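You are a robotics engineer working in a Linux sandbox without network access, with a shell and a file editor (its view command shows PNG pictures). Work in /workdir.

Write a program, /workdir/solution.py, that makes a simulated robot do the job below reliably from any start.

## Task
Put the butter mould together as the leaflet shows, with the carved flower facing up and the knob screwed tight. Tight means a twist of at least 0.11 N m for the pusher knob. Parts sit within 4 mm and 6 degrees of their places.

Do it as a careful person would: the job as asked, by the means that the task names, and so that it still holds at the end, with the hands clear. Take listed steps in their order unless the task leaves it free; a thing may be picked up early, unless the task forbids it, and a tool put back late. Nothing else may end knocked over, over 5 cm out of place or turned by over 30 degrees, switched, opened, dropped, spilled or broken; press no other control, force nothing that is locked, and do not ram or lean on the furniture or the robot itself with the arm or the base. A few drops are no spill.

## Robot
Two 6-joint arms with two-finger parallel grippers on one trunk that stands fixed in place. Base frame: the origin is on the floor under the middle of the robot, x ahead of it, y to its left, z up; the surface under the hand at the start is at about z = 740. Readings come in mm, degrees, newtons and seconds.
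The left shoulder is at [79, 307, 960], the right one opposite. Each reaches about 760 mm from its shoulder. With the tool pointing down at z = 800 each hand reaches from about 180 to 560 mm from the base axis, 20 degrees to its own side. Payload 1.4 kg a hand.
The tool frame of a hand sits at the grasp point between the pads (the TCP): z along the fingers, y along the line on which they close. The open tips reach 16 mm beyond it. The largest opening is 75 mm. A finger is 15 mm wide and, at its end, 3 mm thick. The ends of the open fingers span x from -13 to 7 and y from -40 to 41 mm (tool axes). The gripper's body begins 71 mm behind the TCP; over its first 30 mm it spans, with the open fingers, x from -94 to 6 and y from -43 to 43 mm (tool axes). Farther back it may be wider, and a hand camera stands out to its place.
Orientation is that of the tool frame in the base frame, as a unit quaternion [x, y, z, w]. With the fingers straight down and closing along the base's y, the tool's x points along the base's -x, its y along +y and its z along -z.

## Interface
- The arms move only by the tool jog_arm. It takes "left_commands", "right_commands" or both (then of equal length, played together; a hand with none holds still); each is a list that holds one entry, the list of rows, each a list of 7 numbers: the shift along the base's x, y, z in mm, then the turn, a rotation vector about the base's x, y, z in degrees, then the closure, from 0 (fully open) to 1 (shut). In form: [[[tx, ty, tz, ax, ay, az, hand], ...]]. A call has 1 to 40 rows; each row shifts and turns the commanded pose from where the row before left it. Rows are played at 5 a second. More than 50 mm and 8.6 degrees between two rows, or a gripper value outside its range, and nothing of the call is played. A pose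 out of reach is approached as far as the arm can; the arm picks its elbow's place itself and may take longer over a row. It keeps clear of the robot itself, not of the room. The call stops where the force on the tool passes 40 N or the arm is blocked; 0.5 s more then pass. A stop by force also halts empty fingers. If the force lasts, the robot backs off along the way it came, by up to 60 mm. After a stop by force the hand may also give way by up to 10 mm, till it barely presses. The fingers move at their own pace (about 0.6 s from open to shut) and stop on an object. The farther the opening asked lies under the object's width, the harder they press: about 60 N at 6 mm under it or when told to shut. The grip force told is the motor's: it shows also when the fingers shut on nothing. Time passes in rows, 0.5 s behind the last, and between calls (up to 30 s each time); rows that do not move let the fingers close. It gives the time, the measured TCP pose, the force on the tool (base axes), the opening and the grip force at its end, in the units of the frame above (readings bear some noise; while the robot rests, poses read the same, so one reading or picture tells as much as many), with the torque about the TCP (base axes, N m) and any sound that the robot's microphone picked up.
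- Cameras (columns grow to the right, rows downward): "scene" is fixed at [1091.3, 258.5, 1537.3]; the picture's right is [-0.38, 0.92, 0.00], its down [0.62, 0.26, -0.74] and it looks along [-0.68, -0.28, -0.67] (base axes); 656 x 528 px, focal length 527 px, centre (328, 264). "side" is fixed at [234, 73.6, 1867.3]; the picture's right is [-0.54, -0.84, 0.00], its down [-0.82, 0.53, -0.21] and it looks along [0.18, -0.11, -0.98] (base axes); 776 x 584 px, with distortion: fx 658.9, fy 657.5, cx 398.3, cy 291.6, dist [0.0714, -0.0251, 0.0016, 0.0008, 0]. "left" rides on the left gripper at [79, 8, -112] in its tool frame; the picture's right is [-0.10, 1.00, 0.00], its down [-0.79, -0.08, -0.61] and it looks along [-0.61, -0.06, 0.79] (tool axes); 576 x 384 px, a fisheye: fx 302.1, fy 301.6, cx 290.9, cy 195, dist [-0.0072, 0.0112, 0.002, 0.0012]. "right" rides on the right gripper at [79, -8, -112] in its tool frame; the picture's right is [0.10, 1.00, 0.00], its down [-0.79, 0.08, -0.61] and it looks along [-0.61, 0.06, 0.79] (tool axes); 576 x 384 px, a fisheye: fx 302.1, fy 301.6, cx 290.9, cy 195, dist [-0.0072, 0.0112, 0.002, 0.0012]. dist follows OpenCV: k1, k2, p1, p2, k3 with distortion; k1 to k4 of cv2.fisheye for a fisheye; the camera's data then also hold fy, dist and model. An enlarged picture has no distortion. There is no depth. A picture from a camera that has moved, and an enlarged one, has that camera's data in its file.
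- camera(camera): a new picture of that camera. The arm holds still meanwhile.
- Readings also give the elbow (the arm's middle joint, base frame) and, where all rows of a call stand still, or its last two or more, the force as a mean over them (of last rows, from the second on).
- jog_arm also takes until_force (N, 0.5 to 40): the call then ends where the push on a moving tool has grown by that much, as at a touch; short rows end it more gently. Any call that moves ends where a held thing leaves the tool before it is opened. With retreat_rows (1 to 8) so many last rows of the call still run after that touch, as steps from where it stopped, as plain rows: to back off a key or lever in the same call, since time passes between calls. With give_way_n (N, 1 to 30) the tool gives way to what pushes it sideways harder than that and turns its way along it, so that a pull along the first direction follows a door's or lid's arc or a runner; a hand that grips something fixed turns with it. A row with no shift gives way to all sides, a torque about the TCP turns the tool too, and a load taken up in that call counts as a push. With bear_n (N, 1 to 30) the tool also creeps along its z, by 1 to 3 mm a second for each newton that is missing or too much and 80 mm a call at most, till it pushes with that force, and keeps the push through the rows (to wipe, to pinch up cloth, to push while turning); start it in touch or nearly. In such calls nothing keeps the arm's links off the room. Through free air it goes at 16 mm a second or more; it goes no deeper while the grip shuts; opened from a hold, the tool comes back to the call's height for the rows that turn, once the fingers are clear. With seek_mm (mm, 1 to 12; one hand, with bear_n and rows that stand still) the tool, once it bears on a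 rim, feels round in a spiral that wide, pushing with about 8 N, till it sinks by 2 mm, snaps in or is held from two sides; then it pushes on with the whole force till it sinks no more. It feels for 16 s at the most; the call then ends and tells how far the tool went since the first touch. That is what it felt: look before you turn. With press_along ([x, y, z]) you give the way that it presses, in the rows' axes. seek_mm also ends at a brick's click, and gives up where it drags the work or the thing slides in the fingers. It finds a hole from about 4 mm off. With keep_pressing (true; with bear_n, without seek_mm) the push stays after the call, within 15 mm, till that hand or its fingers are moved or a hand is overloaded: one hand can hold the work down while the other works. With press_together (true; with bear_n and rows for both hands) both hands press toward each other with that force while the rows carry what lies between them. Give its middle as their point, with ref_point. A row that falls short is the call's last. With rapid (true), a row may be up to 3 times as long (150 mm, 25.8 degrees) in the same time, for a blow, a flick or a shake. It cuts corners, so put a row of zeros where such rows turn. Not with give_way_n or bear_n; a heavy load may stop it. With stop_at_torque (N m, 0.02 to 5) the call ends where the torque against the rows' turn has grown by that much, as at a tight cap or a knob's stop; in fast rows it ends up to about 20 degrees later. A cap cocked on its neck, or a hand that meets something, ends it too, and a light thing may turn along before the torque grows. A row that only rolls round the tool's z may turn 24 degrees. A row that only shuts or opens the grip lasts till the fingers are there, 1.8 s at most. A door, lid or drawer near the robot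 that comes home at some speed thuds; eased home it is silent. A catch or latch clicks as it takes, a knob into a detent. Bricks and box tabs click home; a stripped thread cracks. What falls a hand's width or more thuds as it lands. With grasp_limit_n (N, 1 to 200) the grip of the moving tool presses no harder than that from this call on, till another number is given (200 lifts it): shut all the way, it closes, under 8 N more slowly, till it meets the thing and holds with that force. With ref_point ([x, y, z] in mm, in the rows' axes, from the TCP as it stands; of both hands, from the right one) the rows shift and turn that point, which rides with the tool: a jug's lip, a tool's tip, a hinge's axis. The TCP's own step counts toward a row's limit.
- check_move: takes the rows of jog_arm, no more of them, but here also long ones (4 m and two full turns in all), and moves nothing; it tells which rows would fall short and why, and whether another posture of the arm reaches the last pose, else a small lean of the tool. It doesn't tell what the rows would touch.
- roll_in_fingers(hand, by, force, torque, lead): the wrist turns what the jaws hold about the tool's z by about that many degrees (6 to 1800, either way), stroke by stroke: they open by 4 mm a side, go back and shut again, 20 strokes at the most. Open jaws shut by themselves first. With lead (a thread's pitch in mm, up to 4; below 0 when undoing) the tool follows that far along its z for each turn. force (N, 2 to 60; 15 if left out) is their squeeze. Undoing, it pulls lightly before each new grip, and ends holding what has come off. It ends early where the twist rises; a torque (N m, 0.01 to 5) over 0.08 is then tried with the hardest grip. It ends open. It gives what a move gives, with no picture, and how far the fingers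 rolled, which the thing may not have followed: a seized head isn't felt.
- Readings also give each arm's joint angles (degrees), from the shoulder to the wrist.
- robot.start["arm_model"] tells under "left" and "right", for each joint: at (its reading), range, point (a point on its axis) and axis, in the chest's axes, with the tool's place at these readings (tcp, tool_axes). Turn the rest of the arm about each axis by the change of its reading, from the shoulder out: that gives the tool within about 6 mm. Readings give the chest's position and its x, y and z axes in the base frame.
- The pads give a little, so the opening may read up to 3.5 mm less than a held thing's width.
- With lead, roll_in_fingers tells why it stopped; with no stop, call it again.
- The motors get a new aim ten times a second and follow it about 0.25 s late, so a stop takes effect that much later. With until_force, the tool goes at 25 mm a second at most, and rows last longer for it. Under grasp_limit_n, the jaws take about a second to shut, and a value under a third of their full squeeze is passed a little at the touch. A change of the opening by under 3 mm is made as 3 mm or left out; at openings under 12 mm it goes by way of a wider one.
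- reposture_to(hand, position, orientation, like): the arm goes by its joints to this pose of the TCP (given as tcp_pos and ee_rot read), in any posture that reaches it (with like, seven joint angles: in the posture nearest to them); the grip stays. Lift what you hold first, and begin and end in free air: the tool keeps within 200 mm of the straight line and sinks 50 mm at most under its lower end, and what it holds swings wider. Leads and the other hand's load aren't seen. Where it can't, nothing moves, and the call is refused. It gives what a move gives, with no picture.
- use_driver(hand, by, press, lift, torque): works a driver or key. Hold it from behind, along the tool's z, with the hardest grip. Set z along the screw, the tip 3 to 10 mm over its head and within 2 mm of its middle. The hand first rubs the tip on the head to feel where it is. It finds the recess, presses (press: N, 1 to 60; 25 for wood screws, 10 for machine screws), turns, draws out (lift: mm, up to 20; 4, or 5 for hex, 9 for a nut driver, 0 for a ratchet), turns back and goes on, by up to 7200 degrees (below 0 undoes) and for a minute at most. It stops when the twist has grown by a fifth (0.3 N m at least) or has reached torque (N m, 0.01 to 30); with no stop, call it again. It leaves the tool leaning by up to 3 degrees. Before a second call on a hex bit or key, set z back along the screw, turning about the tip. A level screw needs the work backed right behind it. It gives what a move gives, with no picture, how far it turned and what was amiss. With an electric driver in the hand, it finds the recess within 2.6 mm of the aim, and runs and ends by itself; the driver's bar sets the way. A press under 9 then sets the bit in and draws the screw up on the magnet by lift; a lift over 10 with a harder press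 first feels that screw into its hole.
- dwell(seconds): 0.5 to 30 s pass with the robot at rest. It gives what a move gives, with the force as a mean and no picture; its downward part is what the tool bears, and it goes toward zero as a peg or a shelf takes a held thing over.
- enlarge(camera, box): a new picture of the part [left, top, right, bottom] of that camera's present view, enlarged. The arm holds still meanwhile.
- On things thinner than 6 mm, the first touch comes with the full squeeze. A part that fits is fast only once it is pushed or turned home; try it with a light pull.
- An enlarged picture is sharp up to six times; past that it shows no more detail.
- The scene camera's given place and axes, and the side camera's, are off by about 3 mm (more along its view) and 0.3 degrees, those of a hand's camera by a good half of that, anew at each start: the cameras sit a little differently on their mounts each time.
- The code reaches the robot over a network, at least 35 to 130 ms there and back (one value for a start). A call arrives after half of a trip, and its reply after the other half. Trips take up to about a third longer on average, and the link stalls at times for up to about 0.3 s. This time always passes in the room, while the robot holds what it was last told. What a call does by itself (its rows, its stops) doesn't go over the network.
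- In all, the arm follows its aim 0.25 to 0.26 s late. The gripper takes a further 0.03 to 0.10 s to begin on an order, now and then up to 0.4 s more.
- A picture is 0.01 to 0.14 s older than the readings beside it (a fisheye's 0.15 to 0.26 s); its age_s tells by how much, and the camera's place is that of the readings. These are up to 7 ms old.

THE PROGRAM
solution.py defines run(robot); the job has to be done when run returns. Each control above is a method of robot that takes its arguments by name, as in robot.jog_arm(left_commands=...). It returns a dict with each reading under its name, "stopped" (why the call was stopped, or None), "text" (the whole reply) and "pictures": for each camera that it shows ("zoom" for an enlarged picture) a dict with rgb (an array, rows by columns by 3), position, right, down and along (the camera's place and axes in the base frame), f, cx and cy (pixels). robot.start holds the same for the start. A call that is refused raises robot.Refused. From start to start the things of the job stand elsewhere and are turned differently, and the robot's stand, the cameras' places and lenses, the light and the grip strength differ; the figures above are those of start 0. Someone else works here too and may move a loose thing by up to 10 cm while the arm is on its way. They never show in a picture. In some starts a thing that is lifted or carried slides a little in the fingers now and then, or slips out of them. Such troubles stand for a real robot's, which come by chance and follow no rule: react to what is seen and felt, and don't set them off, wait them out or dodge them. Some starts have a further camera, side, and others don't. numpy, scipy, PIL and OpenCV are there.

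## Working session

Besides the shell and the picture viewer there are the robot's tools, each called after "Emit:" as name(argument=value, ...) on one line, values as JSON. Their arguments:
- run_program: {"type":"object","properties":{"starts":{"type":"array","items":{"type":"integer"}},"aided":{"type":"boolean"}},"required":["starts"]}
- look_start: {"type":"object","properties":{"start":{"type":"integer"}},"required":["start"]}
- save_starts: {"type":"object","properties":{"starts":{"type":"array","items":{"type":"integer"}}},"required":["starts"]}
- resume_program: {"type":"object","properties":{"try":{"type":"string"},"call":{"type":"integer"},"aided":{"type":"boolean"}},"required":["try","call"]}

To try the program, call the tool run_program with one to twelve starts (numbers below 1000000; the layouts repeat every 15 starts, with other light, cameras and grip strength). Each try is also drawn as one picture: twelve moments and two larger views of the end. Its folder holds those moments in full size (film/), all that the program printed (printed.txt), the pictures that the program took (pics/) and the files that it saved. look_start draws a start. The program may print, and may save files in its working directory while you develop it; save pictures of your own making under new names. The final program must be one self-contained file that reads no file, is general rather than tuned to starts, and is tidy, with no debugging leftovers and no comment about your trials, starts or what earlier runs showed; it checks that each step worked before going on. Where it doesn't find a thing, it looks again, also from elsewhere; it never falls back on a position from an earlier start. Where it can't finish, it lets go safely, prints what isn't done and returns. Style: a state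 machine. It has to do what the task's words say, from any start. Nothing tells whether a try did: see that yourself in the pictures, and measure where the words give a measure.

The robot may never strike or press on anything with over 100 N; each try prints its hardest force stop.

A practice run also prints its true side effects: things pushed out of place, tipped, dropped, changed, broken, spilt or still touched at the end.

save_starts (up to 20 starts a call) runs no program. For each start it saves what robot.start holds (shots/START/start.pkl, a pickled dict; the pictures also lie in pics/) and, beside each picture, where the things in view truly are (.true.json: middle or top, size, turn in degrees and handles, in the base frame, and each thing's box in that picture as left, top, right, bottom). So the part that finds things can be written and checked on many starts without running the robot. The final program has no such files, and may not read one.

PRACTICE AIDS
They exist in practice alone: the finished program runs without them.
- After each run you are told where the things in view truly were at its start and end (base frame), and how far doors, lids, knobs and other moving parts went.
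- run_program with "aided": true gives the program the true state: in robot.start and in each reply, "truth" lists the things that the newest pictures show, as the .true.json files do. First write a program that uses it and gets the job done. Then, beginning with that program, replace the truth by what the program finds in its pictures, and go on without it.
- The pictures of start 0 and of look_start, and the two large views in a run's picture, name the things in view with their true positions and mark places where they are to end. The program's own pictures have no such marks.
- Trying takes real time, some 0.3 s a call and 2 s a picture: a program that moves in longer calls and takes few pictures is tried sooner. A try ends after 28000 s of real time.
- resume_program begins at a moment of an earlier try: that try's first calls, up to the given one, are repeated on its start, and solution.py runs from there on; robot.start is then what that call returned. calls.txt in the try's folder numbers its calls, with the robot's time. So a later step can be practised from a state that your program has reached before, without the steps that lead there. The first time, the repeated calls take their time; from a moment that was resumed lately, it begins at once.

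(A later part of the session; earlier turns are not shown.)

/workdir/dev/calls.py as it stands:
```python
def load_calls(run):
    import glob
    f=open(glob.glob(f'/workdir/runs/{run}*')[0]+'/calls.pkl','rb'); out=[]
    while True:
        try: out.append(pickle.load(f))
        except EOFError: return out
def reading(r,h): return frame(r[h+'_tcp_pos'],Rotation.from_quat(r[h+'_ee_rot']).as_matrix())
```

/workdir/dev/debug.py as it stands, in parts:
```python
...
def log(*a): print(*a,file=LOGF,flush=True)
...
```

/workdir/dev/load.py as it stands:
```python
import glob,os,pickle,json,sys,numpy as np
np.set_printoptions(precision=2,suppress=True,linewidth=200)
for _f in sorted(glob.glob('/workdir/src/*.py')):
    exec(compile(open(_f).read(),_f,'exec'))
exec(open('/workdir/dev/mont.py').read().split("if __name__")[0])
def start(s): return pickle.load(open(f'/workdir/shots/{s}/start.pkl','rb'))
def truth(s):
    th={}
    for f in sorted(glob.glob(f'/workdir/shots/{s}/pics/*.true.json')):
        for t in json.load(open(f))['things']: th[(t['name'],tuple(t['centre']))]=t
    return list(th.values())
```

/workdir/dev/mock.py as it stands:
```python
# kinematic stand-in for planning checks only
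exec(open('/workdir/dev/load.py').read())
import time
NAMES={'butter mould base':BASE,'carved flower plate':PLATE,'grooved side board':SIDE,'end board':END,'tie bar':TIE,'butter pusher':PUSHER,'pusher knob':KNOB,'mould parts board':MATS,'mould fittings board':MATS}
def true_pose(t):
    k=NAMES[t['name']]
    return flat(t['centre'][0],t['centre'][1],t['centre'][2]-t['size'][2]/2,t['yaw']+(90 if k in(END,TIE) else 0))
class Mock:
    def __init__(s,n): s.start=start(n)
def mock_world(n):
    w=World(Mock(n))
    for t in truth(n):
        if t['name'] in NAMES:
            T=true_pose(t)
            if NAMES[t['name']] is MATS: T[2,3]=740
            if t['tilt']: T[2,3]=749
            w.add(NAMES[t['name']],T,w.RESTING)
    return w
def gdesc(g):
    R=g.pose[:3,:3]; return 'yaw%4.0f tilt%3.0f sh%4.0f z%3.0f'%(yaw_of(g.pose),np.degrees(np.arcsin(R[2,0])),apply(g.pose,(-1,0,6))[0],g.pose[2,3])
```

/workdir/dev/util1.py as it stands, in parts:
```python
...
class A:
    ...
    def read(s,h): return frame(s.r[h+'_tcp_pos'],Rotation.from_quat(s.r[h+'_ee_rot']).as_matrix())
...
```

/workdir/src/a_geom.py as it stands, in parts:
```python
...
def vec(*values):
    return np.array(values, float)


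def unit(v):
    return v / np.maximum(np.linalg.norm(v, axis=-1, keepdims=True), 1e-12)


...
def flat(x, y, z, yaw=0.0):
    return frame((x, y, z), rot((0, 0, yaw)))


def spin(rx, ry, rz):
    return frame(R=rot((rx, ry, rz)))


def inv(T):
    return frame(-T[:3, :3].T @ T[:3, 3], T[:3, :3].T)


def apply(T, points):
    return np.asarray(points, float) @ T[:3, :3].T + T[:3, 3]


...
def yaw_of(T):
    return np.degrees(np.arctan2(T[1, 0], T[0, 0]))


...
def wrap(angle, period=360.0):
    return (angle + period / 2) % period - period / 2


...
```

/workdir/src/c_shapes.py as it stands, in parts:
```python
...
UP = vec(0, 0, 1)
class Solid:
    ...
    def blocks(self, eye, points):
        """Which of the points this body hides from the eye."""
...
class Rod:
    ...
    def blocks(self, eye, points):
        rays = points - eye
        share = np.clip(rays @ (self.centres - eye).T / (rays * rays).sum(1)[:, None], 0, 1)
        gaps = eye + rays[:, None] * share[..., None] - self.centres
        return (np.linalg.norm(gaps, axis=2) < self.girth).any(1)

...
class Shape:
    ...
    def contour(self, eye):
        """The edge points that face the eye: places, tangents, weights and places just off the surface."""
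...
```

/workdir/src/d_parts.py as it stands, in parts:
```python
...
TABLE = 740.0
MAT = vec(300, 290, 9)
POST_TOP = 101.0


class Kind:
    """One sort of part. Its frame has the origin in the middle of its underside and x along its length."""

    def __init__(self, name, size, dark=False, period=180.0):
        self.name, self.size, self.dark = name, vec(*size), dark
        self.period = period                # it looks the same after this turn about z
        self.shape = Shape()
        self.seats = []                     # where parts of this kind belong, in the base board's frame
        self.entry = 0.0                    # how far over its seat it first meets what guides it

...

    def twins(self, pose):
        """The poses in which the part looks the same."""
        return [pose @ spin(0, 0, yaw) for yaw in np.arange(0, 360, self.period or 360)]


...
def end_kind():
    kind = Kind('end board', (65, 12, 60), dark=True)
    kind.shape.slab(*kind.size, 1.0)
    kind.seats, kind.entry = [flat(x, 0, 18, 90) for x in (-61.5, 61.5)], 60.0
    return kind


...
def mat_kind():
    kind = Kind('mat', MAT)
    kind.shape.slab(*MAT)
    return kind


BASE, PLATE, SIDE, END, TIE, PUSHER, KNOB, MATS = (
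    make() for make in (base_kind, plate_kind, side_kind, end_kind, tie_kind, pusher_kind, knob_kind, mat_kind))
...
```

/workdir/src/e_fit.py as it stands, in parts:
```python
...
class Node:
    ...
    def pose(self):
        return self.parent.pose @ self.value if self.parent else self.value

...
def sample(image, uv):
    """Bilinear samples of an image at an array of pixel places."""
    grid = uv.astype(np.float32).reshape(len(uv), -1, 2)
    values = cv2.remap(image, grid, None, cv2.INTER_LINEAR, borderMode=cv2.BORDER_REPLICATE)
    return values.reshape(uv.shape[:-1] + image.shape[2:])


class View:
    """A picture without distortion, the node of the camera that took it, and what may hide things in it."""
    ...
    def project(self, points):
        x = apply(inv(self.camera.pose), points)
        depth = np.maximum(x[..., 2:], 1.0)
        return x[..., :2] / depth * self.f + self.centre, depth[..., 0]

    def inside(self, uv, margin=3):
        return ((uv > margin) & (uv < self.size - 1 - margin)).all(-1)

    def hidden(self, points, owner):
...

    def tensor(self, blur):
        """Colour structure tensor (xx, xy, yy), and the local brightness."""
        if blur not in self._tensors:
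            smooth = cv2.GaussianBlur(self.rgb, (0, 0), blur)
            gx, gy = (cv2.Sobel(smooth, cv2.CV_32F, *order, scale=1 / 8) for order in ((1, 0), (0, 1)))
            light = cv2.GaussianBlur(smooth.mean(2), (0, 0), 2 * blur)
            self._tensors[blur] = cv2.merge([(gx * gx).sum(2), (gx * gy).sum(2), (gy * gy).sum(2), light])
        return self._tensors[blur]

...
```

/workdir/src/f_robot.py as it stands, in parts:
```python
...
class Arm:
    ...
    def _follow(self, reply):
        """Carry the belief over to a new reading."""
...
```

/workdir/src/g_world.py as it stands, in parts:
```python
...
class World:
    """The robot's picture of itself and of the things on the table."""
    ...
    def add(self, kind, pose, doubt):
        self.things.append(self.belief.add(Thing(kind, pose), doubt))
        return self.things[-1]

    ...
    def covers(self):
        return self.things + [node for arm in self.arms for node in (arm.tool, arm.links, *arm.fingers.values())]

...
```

View /workdir/tmp/m.png

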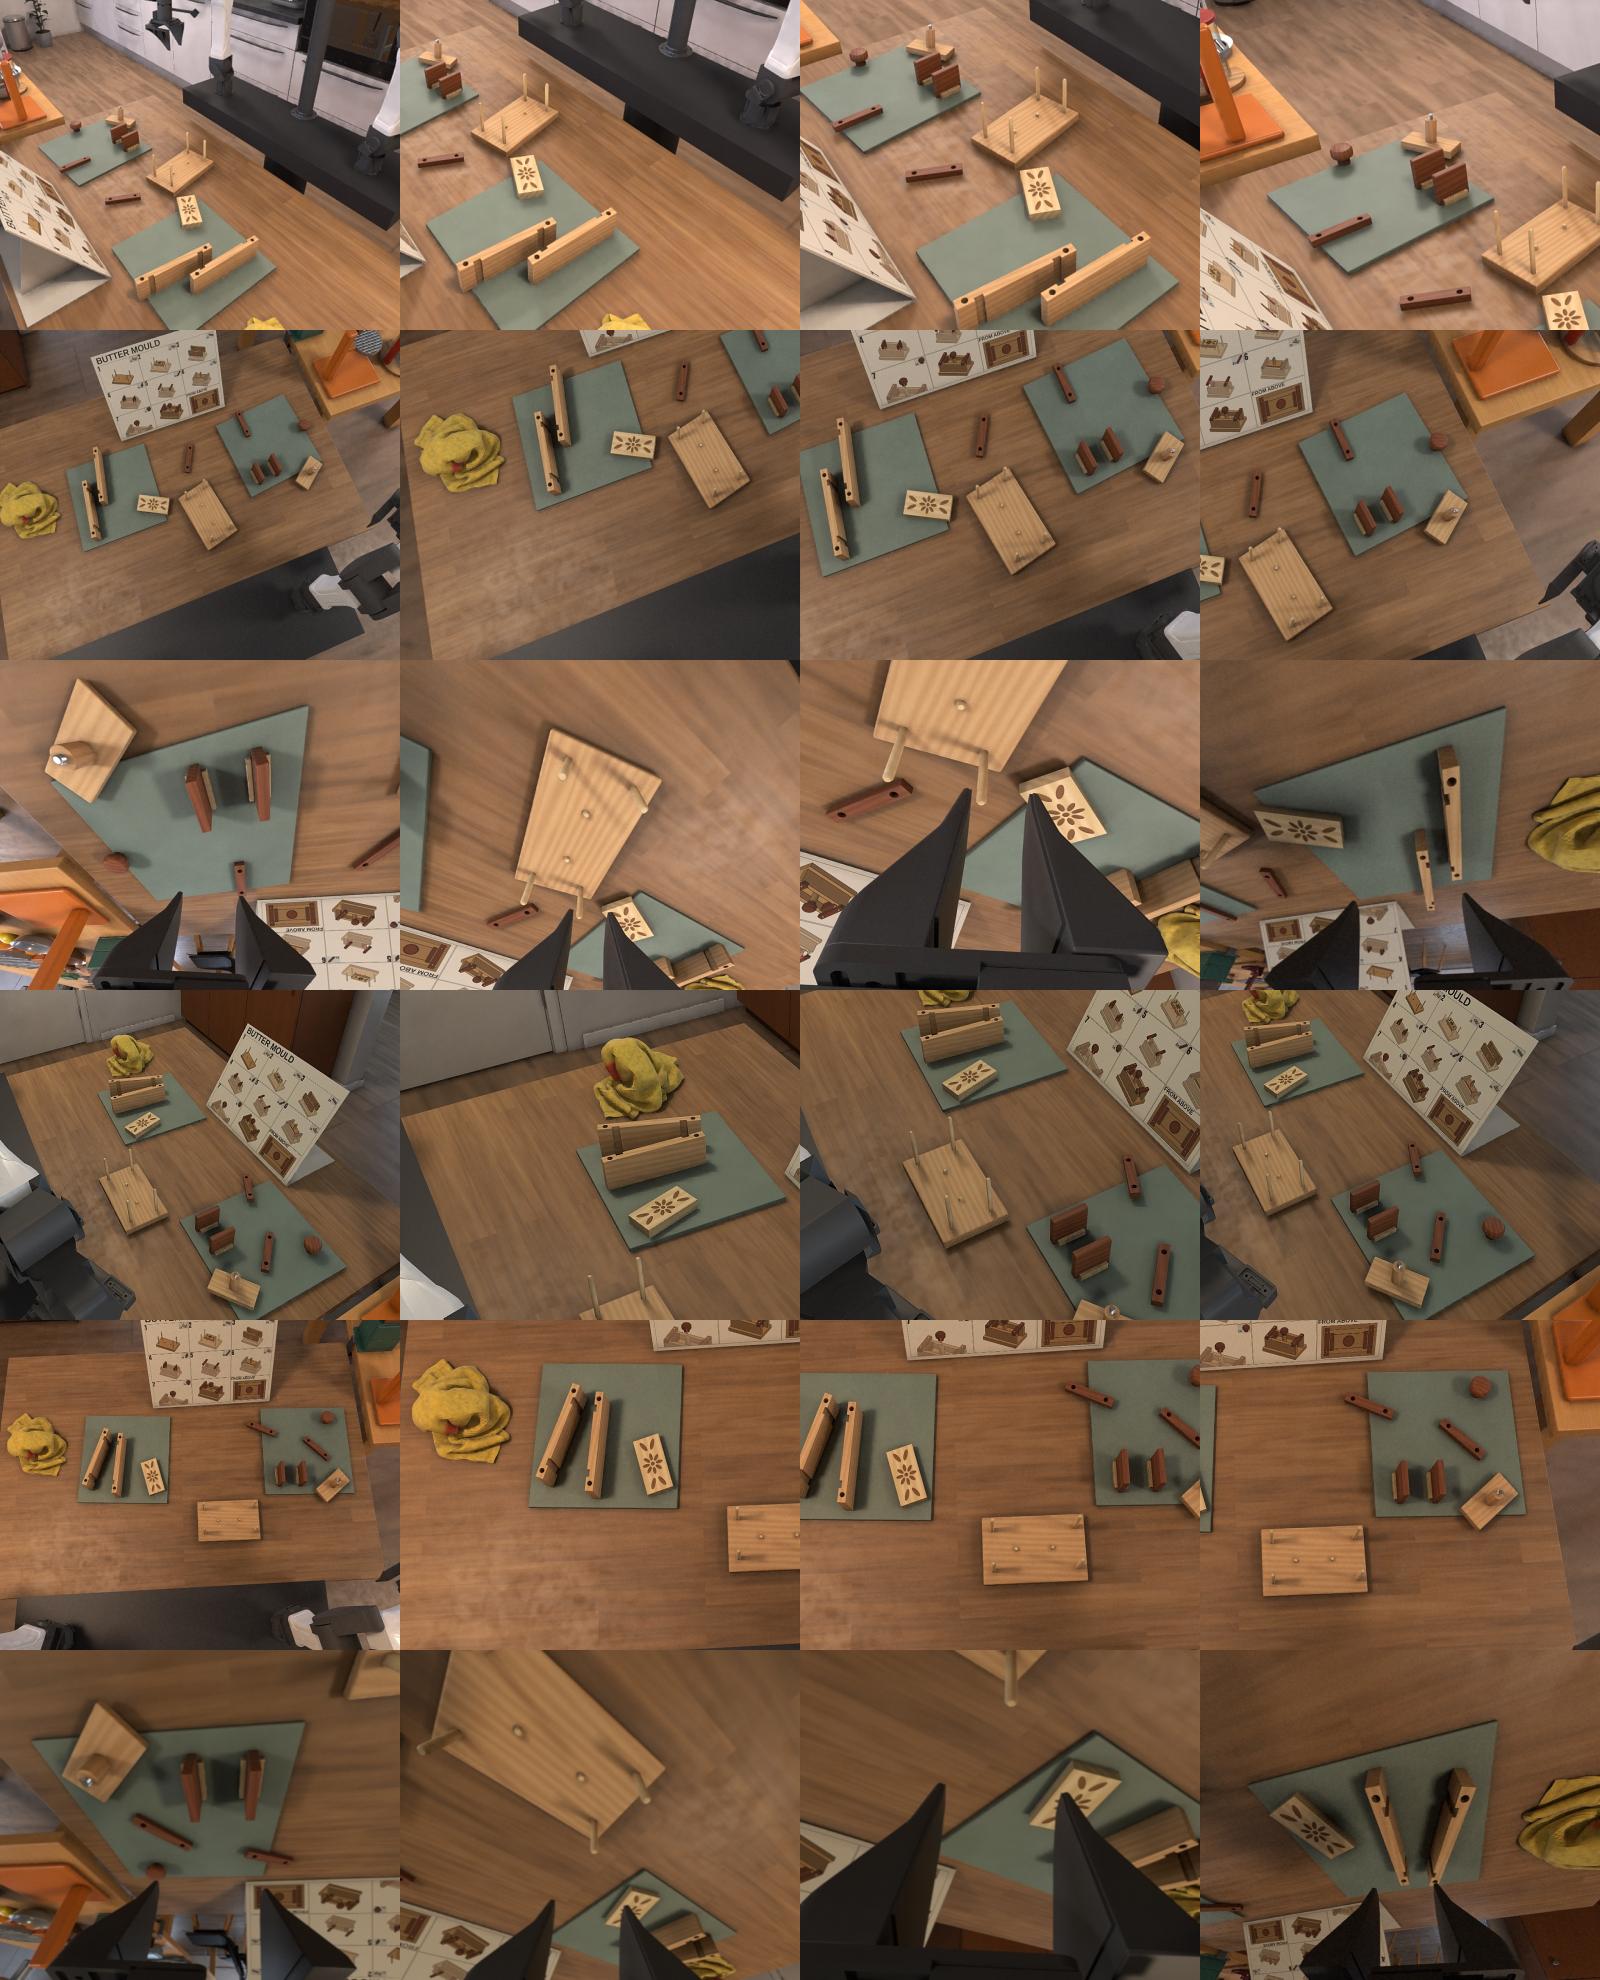

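```bash
cd /workdir && cat > dev/sv.py <<'EOF'
exec(open('/workdir/dev/mock.py').read()); exec(open('/workdir/dev/calls.py').read())
RUNS=['009_start%d'%s for s in(15,16,17,18,19,20,22,23,25,29)]
class Replay:
    class Refused(Exception): pass
    def __init__(s,run): s.C=load_calls(run); s.start=s.C[0][2]; s.n=0
def views_of(run):
    """yields (world, camera, view) for each picture of a recorded run, with the arms' state following the replies"""
    R=Replay(run); w=World(R); cams={c.name:c for c in w.fixed_cameras+[a.camera for a in w.arms]}
    for name,kw,r in R.C[1:]:
        R.n+=1
        if name=='jog_arm':
            [a for a in w.arms if a.name+'_commands' in kw][0]._follow(r)
        elif name=='enlarge':
            yield w,cams[kw['camera']],View(r['pictures']['zoom'],cams[kw['camera']].node,w.covers()),r
def true_things(run):
    return [(NAMES[t['name']],true_pose(t) if NAMES[t['name']] is not MATS else flat(*t['centre'][:2],740,t['yaw']),t['tilt']) for t in truth(int(run.split('start')[1])) if t['name'] in NAMES]
EOF
cat > tmp/t.py <<'EOF'
exec(open('/workdir/dev/sv.py').read())
for run in RUNS:
    first=True;k=0
    for w,cam,v,r in views_of(run):
        k+=1
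        if first:
            for kind,T,tilt in true_things(run): w.add(kind,T,w.RESTING)
            first=False
        if k not in(1,5): continue
        v.covers=w.covers(); out={}
        img=np.log(cv2.GaussianBlur(v.rgb,(0,0),0.7)+4)
        for t in w.things:
            sk=t.shape.skin; p=apply(t.pose,sk[:,:3]); n=sk[:,3:]@t.pose[:3,:3].T
            ok=((unit(cam.node.pose[:3,3]-p)*n).sum(1)>0.25)&v.inside(v.project(p)[0]); ok[ok]=~v.hidden((p+0.5*n)[ok],t)
            if ok.sum()<5: continue
            c=sample(img,v.project(p[ok])[0][:,None])[:,0]; out[t.kind.name[:4]]=(np.median(c[:,0]-c[:,1]),np.median(c[:,1]-c[:,2]),np.median(c[:,1]))
        g=np.array([(x,y,740.) for x in range(200,700,20) for y in range(-600,450,20)]); uv=v.project(g)[0]; c=sample(img,uv[v.inside(uv)][:,None])[:,0]
        u=np.median(c[:,0]-c[:,1]); b=np.median(c[:,1]-c[:,2])
        print(run[-2:],cam.name.ljust(5),'tab %.2f %.2f'%(u,b),' '.join('%s %5.2f %5.2f|'%(n,out[n][0]-u,out[n][1]-b) for n in sorted(out)))
EOF
python3 tmp/t.py
```

```text
15 scene tab 0.32 0.34 base -0.00  0.06| end   0.11 -0.03| flow -0.08  0.01| knob  0.06 -0.07| mat -0.30 -0.15| push -0.03  0.00| side  0.05  0.13| tie   0.12 -0.12|
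15 side  tab 0.34 0.37 base -0.01  0.06| end   0.16  0.01| flow -0.10 -0.00| knob  0.24  0.05| mat -0.30 -0.16| push -0.01  0.06| side -0.02  0.04| tie   0.11 -0.04|
16 scene tab 0.30 0.36 base -0.01  0.04| end   0.18  0.05| flow -0.09  0.01| knob  0.20  0.02| mat -0.32 -0.18| push -0.00  0.06| side  0.00  0.07| tie   0.13 -0.01|
16 side  tab 0.33 0.38 base -0.00  0.04| end   0.21  0.05| flow -0.11 -0.02| knob  0.22  0.02| mat -0.35 -0.20| push -0.02  0.03| side -0.01  0.05| tie   0.20 -0.02|
17 scene tab 0.28 0.28 base  0.00  0.06| end   0.04  0.01| flow -0.07  0.02| knob  0.02 -0.06| mat -0.28 -0.17| push -0.03 -0.00| side  0.05  0.12| tie  -0.08 -0.14|
17 side  tab 0.28 0.30 base -0.02  0.05| end   0.25  0.10| flow -0.10 -0.01| knob  0.22  0.05| mat -0.34 -0.19| push -0.03  0.04| side -0.03  0.03| tie   0.13 -0.01|
18 scene tab 0.22 0.26 base -0.01  0.05| end   0.24  0.08| flow -0.09 -0.01| knob  0.24  0.04| mat -0.31 -0.17| push  0.00  0.06| side  0.04  0.10| tie   0.20  0.01|
18 side  tab 0.20 0.27 base -0.01  0.06| end   0.19  0.05| flow -0.08 -0.00| knob  0.25  0.06| mat -0.32 -0.17| push -0.01  0.05| side  0.04  0.09| tie   0.07 -0.05|
19 scene tab 0.14 0.20 base  0.18  0.20| end   0.40  0.18| flow  0.09  0.13| knob  0.39  0.14| mat -0.14 -0.03| push  0.17  0.20| side  0.17  0.18| tie   0.36  0.11|
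19 side  tab 0.30 0.33 base -0.01  0.05| end   0.19  0.04| flow -0.10 -0.01| knob  0.23  0.02| mat -0.33 -0.18| push -0.02  0.03| side -0.02  0.03| tie   0.19 -0.01|
20 scene tab 0.33 0.40 base  0.01  0.08| end   0.34  0.26| flow -0.08  0.03| knob  0.17 -0.02| mat -0.32 -0.20| push -0.01  0.01| side  0.04  0.13| tie   0.05 -0.14|
20 side  tab 0.35 0.41 base -0.01  0.05| end   0.26  0.11| flow -0.11 -0.01| knob  0.23  0.03| mat -0.35 -0.21| push -0.02  0.03| side -0.06 -0.02| tie   0.16 -0.00|
22 scene tab 0.32 0.37 base -0.01  0.04| end   0.22  0.02| flow -0.09 -0.01| knob  0.24  0.03| mat -0.32 -0.18| push -0.01  0.04| side -0.01  0.06| tie   0.20 -0.00|
22 side  tab 0.30 0.34 base -0.01  0.04| end   0.18  0.06| flow -0.10 -0.01| knob  0.20  0.02| mat -0.34 -0.20| push -0.02  0.02| side -0.04  0.01| tie   0.10 -0.01|
23 scene tab 0.33 0.42 base -0.01  0.05| end   0.21  0.01| flow -0.12 -0.06| knob  0.20 -0.02| mat -0.34 -0.23| push -0.03  0.00| side -0.09 -0.11| tie  -0.16 -0.16|
23 side  tab 0.27 0.36 base  0.00  0.06| end  -0.10 -0.15| flow -0.09 -0.01| knob  0.24  0.03| mat -0.33 -0.19| push -0.03  0.04| side -0.01  0.06| tie   0.09 -0.04|
25 scene tab 0.27 0.35 base -0.02  0.03| end   0.19 -0.00| flow -0.10 -0.02| knob  0.21  0.00| mat -0.31 -0.17| push -0.01  0.05| side -0.01  0.05| tie  -0.17 -0.16|
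25 side  tab 0.37 0.40 base -0.01  0.05| end   0.19  0.09| flow -0.11 -0.01| knob  0.22  0.03| mat -0.31 -0.17| push -0.02  0.03| side -0.03  0.02| tie   0.19  0.01|
29 scene tab 0.34 0.39 base -0.02  0.04| end   0.19  0.04| flow -0.10 -0.01| knob  0.21  0.01| mat -0.30 -0.16| push -0.02  0.05| side -0.03  0.04| tie   0.17 -0.05|
29 side  tab 0.35 0.42 base -0.01  0.05| end   0.20  0.14| flow -0.11  0.00| knob  0.21  0.01| mat -0.32 -0.18| push -0.02  0.04| side -0.02  0.04| tie   0.14 -0.03|
```

```bash
cd /workdir && cat > src/e_search.py <<'EOF'


# ---------------------------------------------------------------- searching the table

class Sweep:
    """A view's edges and colours laid out over a stretch of the table, at many heights, to search for shapes in."""

    CELL, RISE, TILE, RIM = 3.0, 4.0, 40, 76            # mm, mm, cells, cells
    FLOOR = TABLE + MAT[2] / 2

    def __init__(self, view, low, high, height=104.0):
        self.view, self.low = view, np.asarray(low, float)
        self.counts = np.ceil((high - self.low) / self.CELL).astype(int)
        self.tiles = np.ceil(self.counts / self.TILE).astype(int)
        ticks = [lo + self.CELL * np.arange(-self.RIM, n * self.TILE + self.RIM) for lo, n in zip(self.low, self.tiles)]
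        grid = np.stack(np.meshgrid(*ticks, [self.FLOOR], indexing='ij'), -1)[:, :, 0]
        depth = view.project(np.r_[(self.low + high) / 2, TABLE])[1]
        cell = int(np.clip(round(2.2 * view.f / depth), 1, 8))
        edges = view.layers(cell)
        edges = np.clip(edges - 0.6 * edges.mean(0), 0, 1)
        colours = view.colours()[::cell, ::cell]
        maps = np.dstack([*edges, colours])
        maps = (255 * np.pad(maps, ((0, 0), (0, 0), (0, 1)))).astype(np.uint8)
        levels = []
        for rise in np.arange(0, height + self.RISE, self.RISE):
            uv = (view.project(grid + rise * UP)[0] / cell).astype(np.float32)
            fours = [cv2.remap(np.ascontiguousarray(maps[..., k:k + 4]), uv, None, cv2.INTER_LINEAR,
                               borderValue=(50,) * 4) for k in range(0, maps.shape[2], 4)]
            levels.append(np.dstack(fours).transpose(2, 0, 1).copy())
        self.windows = np.lib.stride_tricks.sliding_window_view(np.array(levels), (self.TILE,) * 2, axis=(2, 3))

    def _mean(self, places, layers, weights, tile):
        cells = np.round(places[:, :2] / self.CELL).astype(int) + self.RIM + self.TILE * tile
        levels = np.clip(np.round(places[:, 2] / self.RISE).astype(int), 0, len(self.windows) - 1)
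        return np.tensordot((weights / weights.sum() / 255).astype(np.float32), self.windows[levels, layers, cells[:, 0], cells[:, 1]], 1)

    def candidates(self, kind, rest, period, count):
        """The likeliest places of a kind of thing that lies as rest says, turned about the upright: (score, pose)."""
        view, eye = self.view, self.view.camera.pose[:3, 3]
        radius = np.linalg.norm(apply(rest, kind.corners)[:, :2], axis=1).max()
        yaws = np.linspace(0, period, max(1, round(np.radians(period) * radius / 8)), endpoint=False)
        best = np.zeros((2, *(self.tiles * self.TILE)))
        for tile in map(np.array, np.ndindex(*self.tiles)):
            centre = np.r_[self.low + (tile + 0.5) * self.TILE * self.CELL, self.FLOOR]
            if not view.inside(view.project(centre)[0], -view.size.min() / 3):
                continue
            patch = best[(slice(None), *(slice(k * self.TILE, (k + 1) * self.TILE) for k in tile))]
            for yaw in yaws:
                T = spin(0, 0, yaw) @ rest
                places, tangents, weights, skin = kind.aspect(apply(inv(T), eye - centre))
                places = apply(T, places)
                along = np.diff(view.project(np.array([places, places + tangents @ T[:3, :3].T]) + centre)[0], axis=0)[0]
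                layers = np.round(np.arctan2(-along[:, 0], along[:, 1]) * view.BINS / np.pi).astype(int) % view.BINS
                score = self._mean(places, layers, weights, tile)
                score *= 0.5 + 0.5 * self._mean(apply(T, skin), view.BINS + kind.colour, np.ones(len(skin)), tile)
                patch[1][score > patch[0]] = yaw
                np.maximum(patch[0], score, out=patch[0])
        scores, found = best[0, :self.counts[0], :self.counts[1]], []
        for _ in range(count):
            i, j = np.unravel_index(scores.argmax(), scores.shape)
            found.append((scores[i, j], flat(*(self.low + self.CELL * vec(i, j)), self.FLOOR, best[1, i, j]) @ rest))
            scores[max(i - 5, 0):i + 6, max(j - 5, 0):j + 6] = 0
        return found
EOF
python3 - <<'EOF'
s=open('/workdir/src/d_parts.py').read()
s=s.replace('''    def __init__(self, name, size, dark=False, period=180.0):
        self.name, self.size, self.dark = name, vec(*size), dark
''','''    def __init__(self, name, size, colour=LIGHT, period=180.0):
        self.name, self.size, self.colour = name, vec(*size), colour
        self._aspects = {}
''').replace('dark=True','colour=DARK').replace("Kind('mat', MAT)","Kind('mat', MAT, colour=GREEN)")
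s=s.replace("POST_TOP = 101.0\n","POST_TOP = 101.0\nLIGHT, DARK, GREEN = range(3)\n")
s=s.replace('''    def twins(self, pose):''','''    def aspect(self, eye):
        """A few of the edge points (places, tangents, weights) and surface points seen from about this side."""
        key = tuple(np.round(unit(eye) * 6).astype(int))
        if key not in self._aspects:
            eye = unit(eye) * 900

            def shown(points):
                return ~np.any([solid.blocks(eye, points) for solid in self.shape.solids], axis=0)

            places, tangents, weights, probes = self.shape.contour(eye)
            edges = np.flatnonzero(shown(probes))
            skin = self.shape.skin[:, :3] + 0.5 * self.shape.skin[:, 3:]
            skin = skin[shown(skin)]
            edges, skin = edges[::1 + len(edges) // 110], skin[::1 + len(skin) // 30]
            self._aspects[key] = places[edges], tangents[edges], weights[edges], skin
        return self._aspects[key]

    def twins(self, pose):''')
open('/workdir/src/d_parts.py','w').write(s)
s=open('/workdir/src/e_fit.py').read()
s=s.replace('''    def tensor(self, blur):''','''    def colours(self):
        """For each pixel, how well it suits light wood, dark wood and a mat (0 to 1), by its redness."""
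        logs = np.log(cv2.GaussianBlur(self.rgb, (0, 0), 1.0) + 4)
        redness = logs[..., 0] - logs[..., 1]
        redness -= np.clip(np.percentile(redness[::4, ::4], 65), 0.15, 0.42)
        return np.dstack([np.interp(redness, *ramp) for ramp in (
            ((-0.24, -0.15, 0.12, 0.22), (0, 1, 1, 0)), ((-0.15, 0, 0.12), (0, 0.4, 1)), ((-0.22, -0.12), (1, 0)))])

    def tensor(self, blur):''')
open('/workdir/src/e_fit.py','w').write(s)
EOF
cat > tmp/t.py <<'EOF'
exec(open('/workdir/dev/sv.py').read())
for run in RUNS[:int(sys.argv[1])]:
    TT=true_things(run); k=0
    for w,cam,v,r in views_of(run):
        k+=1
        if k>8: break
        t0=time.time()
        if k%4==1: S=Sweep(v,(330,-650),vec(720,400),12); kinds=[MATS]
        else:
            y=(280,-110,-500)[(k-2)%4]; S=Sweep(v,(200,y-200),vec(740,y+200)); kinds=[BASE,PLATE,SIDE,END,TIE,PUSHER,KNOB]
        t1=time.time(); out=[]
        for kind in kinds:
            cs=S.candidates(kind,np.eye(4),kind.period,5)
            mine=[T for kk,T,_ in TT if kk is kind and (kind is MATS or abs(T[1,3]-y)<200)]
            lab=lambda C:'*' if any(np.linalg.norm(C[:2,3]-T[:2,3])<20 and (not kind.period or abs(wrap(yaw_of(C)-yaw_of(T),90 if kind is MATS else 180))<12) for T in mine) else ''
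            out.append('%s(%d) '%(kind.name[:3],len(mine))+' '.join('%d%s'%(100*s,lab(C)) for s,C in cs[:len(mine)+2 if mine else 1]))
        print(run[-2:],cam.name[:2],'%.1f %.1f'%(t1-t0,time.time()-t1),' | '.join(out))
EOF
OMP_NUM_THREADS=1 python3 tmp/t.py 5
```

```text
15 sc 0.4 0.7 mat(2) 53* 51* 38* 34
15 sc 0.4 1.3 bas(0) 21 | flo(1) 53* 31 29* | sid(2) 55* 52* 39 36 | end(0) 31 | tie(0) 31 | pus(0) 39 | kno(0) 22
15 sc 0.5 1.0 bas(1) 49* 28 25* | flo(0) 31 | sid(0) 39 | end(1) 55* 36 29 | tie(1) 39* 33 32 | pus(0) 29 | kno(0) 27
15 sc 0.4 1.1 bas(0) 23 | flo(0) 32 | sid(0) 50 | end(2) 57* 56* 40 40 | tie(1) 46 46 45 | pus(1) 41* 32 30 | kno(1) 43* 29 29
15 si 0.4 0.7 mat(2) 60* 51* 40* 36
15 si 0.4 1.1 bas(0) 24 | flo(1) 52* 31 31 | sid(2) 57* 52* 38* 38 | end(0) 32 | tie(0) 38 | pus(0) 44 | kno(0) 23
15 si 0.5 1.0 bas(1) 49* 31 31* | flo(0) 33 | sid(0) 43 | end(1) 51 46 43 | tie(1) 41* 30 29 | pus(0) 36 | kno(0) 30
15 si 0.5 1.0 bas(0) 26 | flo(0) 38 | sid(0) 41 | end(2) 48 44 42 41* | tie(1) 42* 36 35 | pus(1) 48* 32 32 | kno(1) 56* 34 28
16 sc 0.4 0.8 mat(2) 58* 54* 44* 36
16 sc 0.4 1.1 bas(0) 29 | flo(1) 50* 32 32 | sid(2) 57* 48* 47 40* | end(0) 29 | tie(0) 31 | pus(0) 35 | kno(0) 23
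16 sc 0.4 1.0 bas(1) 50* 38* 30* | flo(0) 32 | sid(0) 40 | end(1) 56* 39 34 | tie(1) 41* 35 34 | pus(0) 33 | kno(0) 27
16 sc 0.4 1.0 bas(0) 27 | flo(0) 36 | sid(0) 41 | end(1) 56 55* 52 | tie(1) 40* 38 38 | pus(1) 51* 30 29 | kno(1) 57* 28 23
16 si 0.4 0.7 mat(2) 64* 59* 39 38
16 si 0.4 1.0 bas(0) 22 | flo(1) 49* 32 28 | sid(2) 56* 49* 35 33* | end(0) 34 | tie(0) 30 | pus(0) 41 | kno(0) 23
16 si 0.7 1.0 bas(1) 49* 30* 29 | flo(0) 33 | sid(0) 49 | end(1) 46 46 41 | tie(1) 43* 31 31 | pus(0) 40 | kno(0) 30
16 si 0.5 1.0 bas(0) 23 | flo(0) 34 | sid(0) 35 | end(1) 44* 36 33 | tie(1) 40* 36 35 | pus(1) 45* 27 27 | kno(1) 57* 33 27
17 sc 0.3 0.8 mat(2) 45 39* 36 32
17 sc 0.4 1.0 bas(0) 19 | flo(0) 27 | sid(2) 54* 53* 38 36* | end(0) 32 | tie(0) 34 | pus(0) 32 | kno(0) 22
17 sc 0.4 1.0 bas(1) 48* 32 30* | flo(1) 52* 31 30 | sid(0) 36 | end(0) 40 | tie(1) 44* 40 36 | pus(0) 42 | kno(0) 23
17 sc 0.4 1.0 bas(0) 19 | flo(0) 31 | sid(0) 36 | end(2) 53* 48* 43* 39 | tie(1) 50 49 49 | pus(1) 33 30 28 | kno(1) 46* 27 26
17 si 0.4 0.7 mat(2) 57* 53* 39* 36
17 si 0.4 1.0 bas(0) 26 | flo(0) 32 | sid(2) 49* 46* 36 34 | end(0) 34 | tie(0) 36 | pus(0) 36 | kno(0) 23
17 si 0.5 1.0 bas(1) 46* 31* 27 | flo(1) 54* 32 30* | sid(0) 43 | end(0) 53 | tie(1) 45* 32* 30 | pus(0) 44 | kno(0) 31
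17 si 0.5 1.0 bas(0) 23 | flo(0) 40 | sid(0) 36 | end(2) 56* 53* 30 28 | tie(1) 42* 35 35 | pus(1) 46* 35* 33 | kno(1) 49* 31 28
18 sc 0.3 0.7 mat(2) 52* 49* 35 31
18 sc 0.5 1.0 bas(0) 23 | flo(0) 33 | sid(2) 51* 45* 40 38* | end(0) 33 | tie(0) 33 | pus(0) 32 | kno(0) 24
18 sc 0.4 1.0 bas(1) 54* 37 25 | flo(1) 56* 29 29 | sid(0) 39 | end(0) 31 | tie(1) 41* 35 35 | pus(0) 37 | kno(0) 22
18 sc 0.4 1.0 bas(0) 22 | flo(0) 39 | sid(0) 40 | end(2) 53* 51* 31 25 | tie(1) 43* 41 39 | pus(1) 49* 31 29* | kno(1) 56* 27 25
18 si 0.4 0.7 mat(2) 56* 53* 36 35*
18 si 0.5 1.0 bas(0) 23 | flo(0) 31 | sid(2) 50* 49* 39 37* | end(0) 34 | tie(0) 32 | pus(0) 34 | kno(0) 28
18 si 0.5 1.0 bas(1) 49* 30* 30 | flo(1) 53* 30 27 | sid(0) 49 | end(0) 53 | tie(1) 42* 32 31 | pus(0) 47 | kno(0) 27
18 si 0.5 1.0 bas(0) 20 | flo(0) 40 | sid(0) 36 | end(2) 45 43* 40* 38 | tie(1) 51* 33* 31* | pus(1) 52* 30 28 | kno(1) 57* 25 22
19 sc 0.4 0.8 mat(2) 44* 43* 36* 32
19 sc 0.4 1.1 bas(0) 27 | flo(0) 32 | sid(2) 57* 55* 40 39* | end(0) 33 | tie(0) 31 | pus(0) 32 | kno(0) 24
19 sc 0.5 1.0 bas(1) 29 28 28 | flo(1) 55* 34 29* | sid(0) 43 | end(0) 42 | tie(1) 45* 38 37 | pus(0) 41 | kno(0) 34
19 sc 0.4 0.9 bas(0) 30 | flo(0) 37 | sid(0) 34 | end(2) 55* 49* 41 40 | tie(1) 38* 31 31 | pus(1) 49* 33 31 | kno(1) 51* 36 33
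19 si 0.4 0.6 mat(2) 59* 57* 40 37
19 si 0.5 0.9 bas(0) 24 | flo(0) 31 | sid(2) 53* 53* 38* 35 | end(0) 33 | tie(0) 31 | pus(0) 31 | kno(0) 24
19 si 0.5 0.9 bas(1) 52* 34 29* | flo(1) 55* 33 32 | sid(0) 38 | end(0) 47 | tie(1) 46* 34 33 | pus(0) 45 | kno(0) 28
19 si 0.4 1.0 bas(0) 30 | flo(0) 36 | sid(0) 38 | end(2) 50 48 46* 43* | tie(1) 41* 31 31 | pus(1) 48* 41 39 | kno(1) 48* 30 30
```

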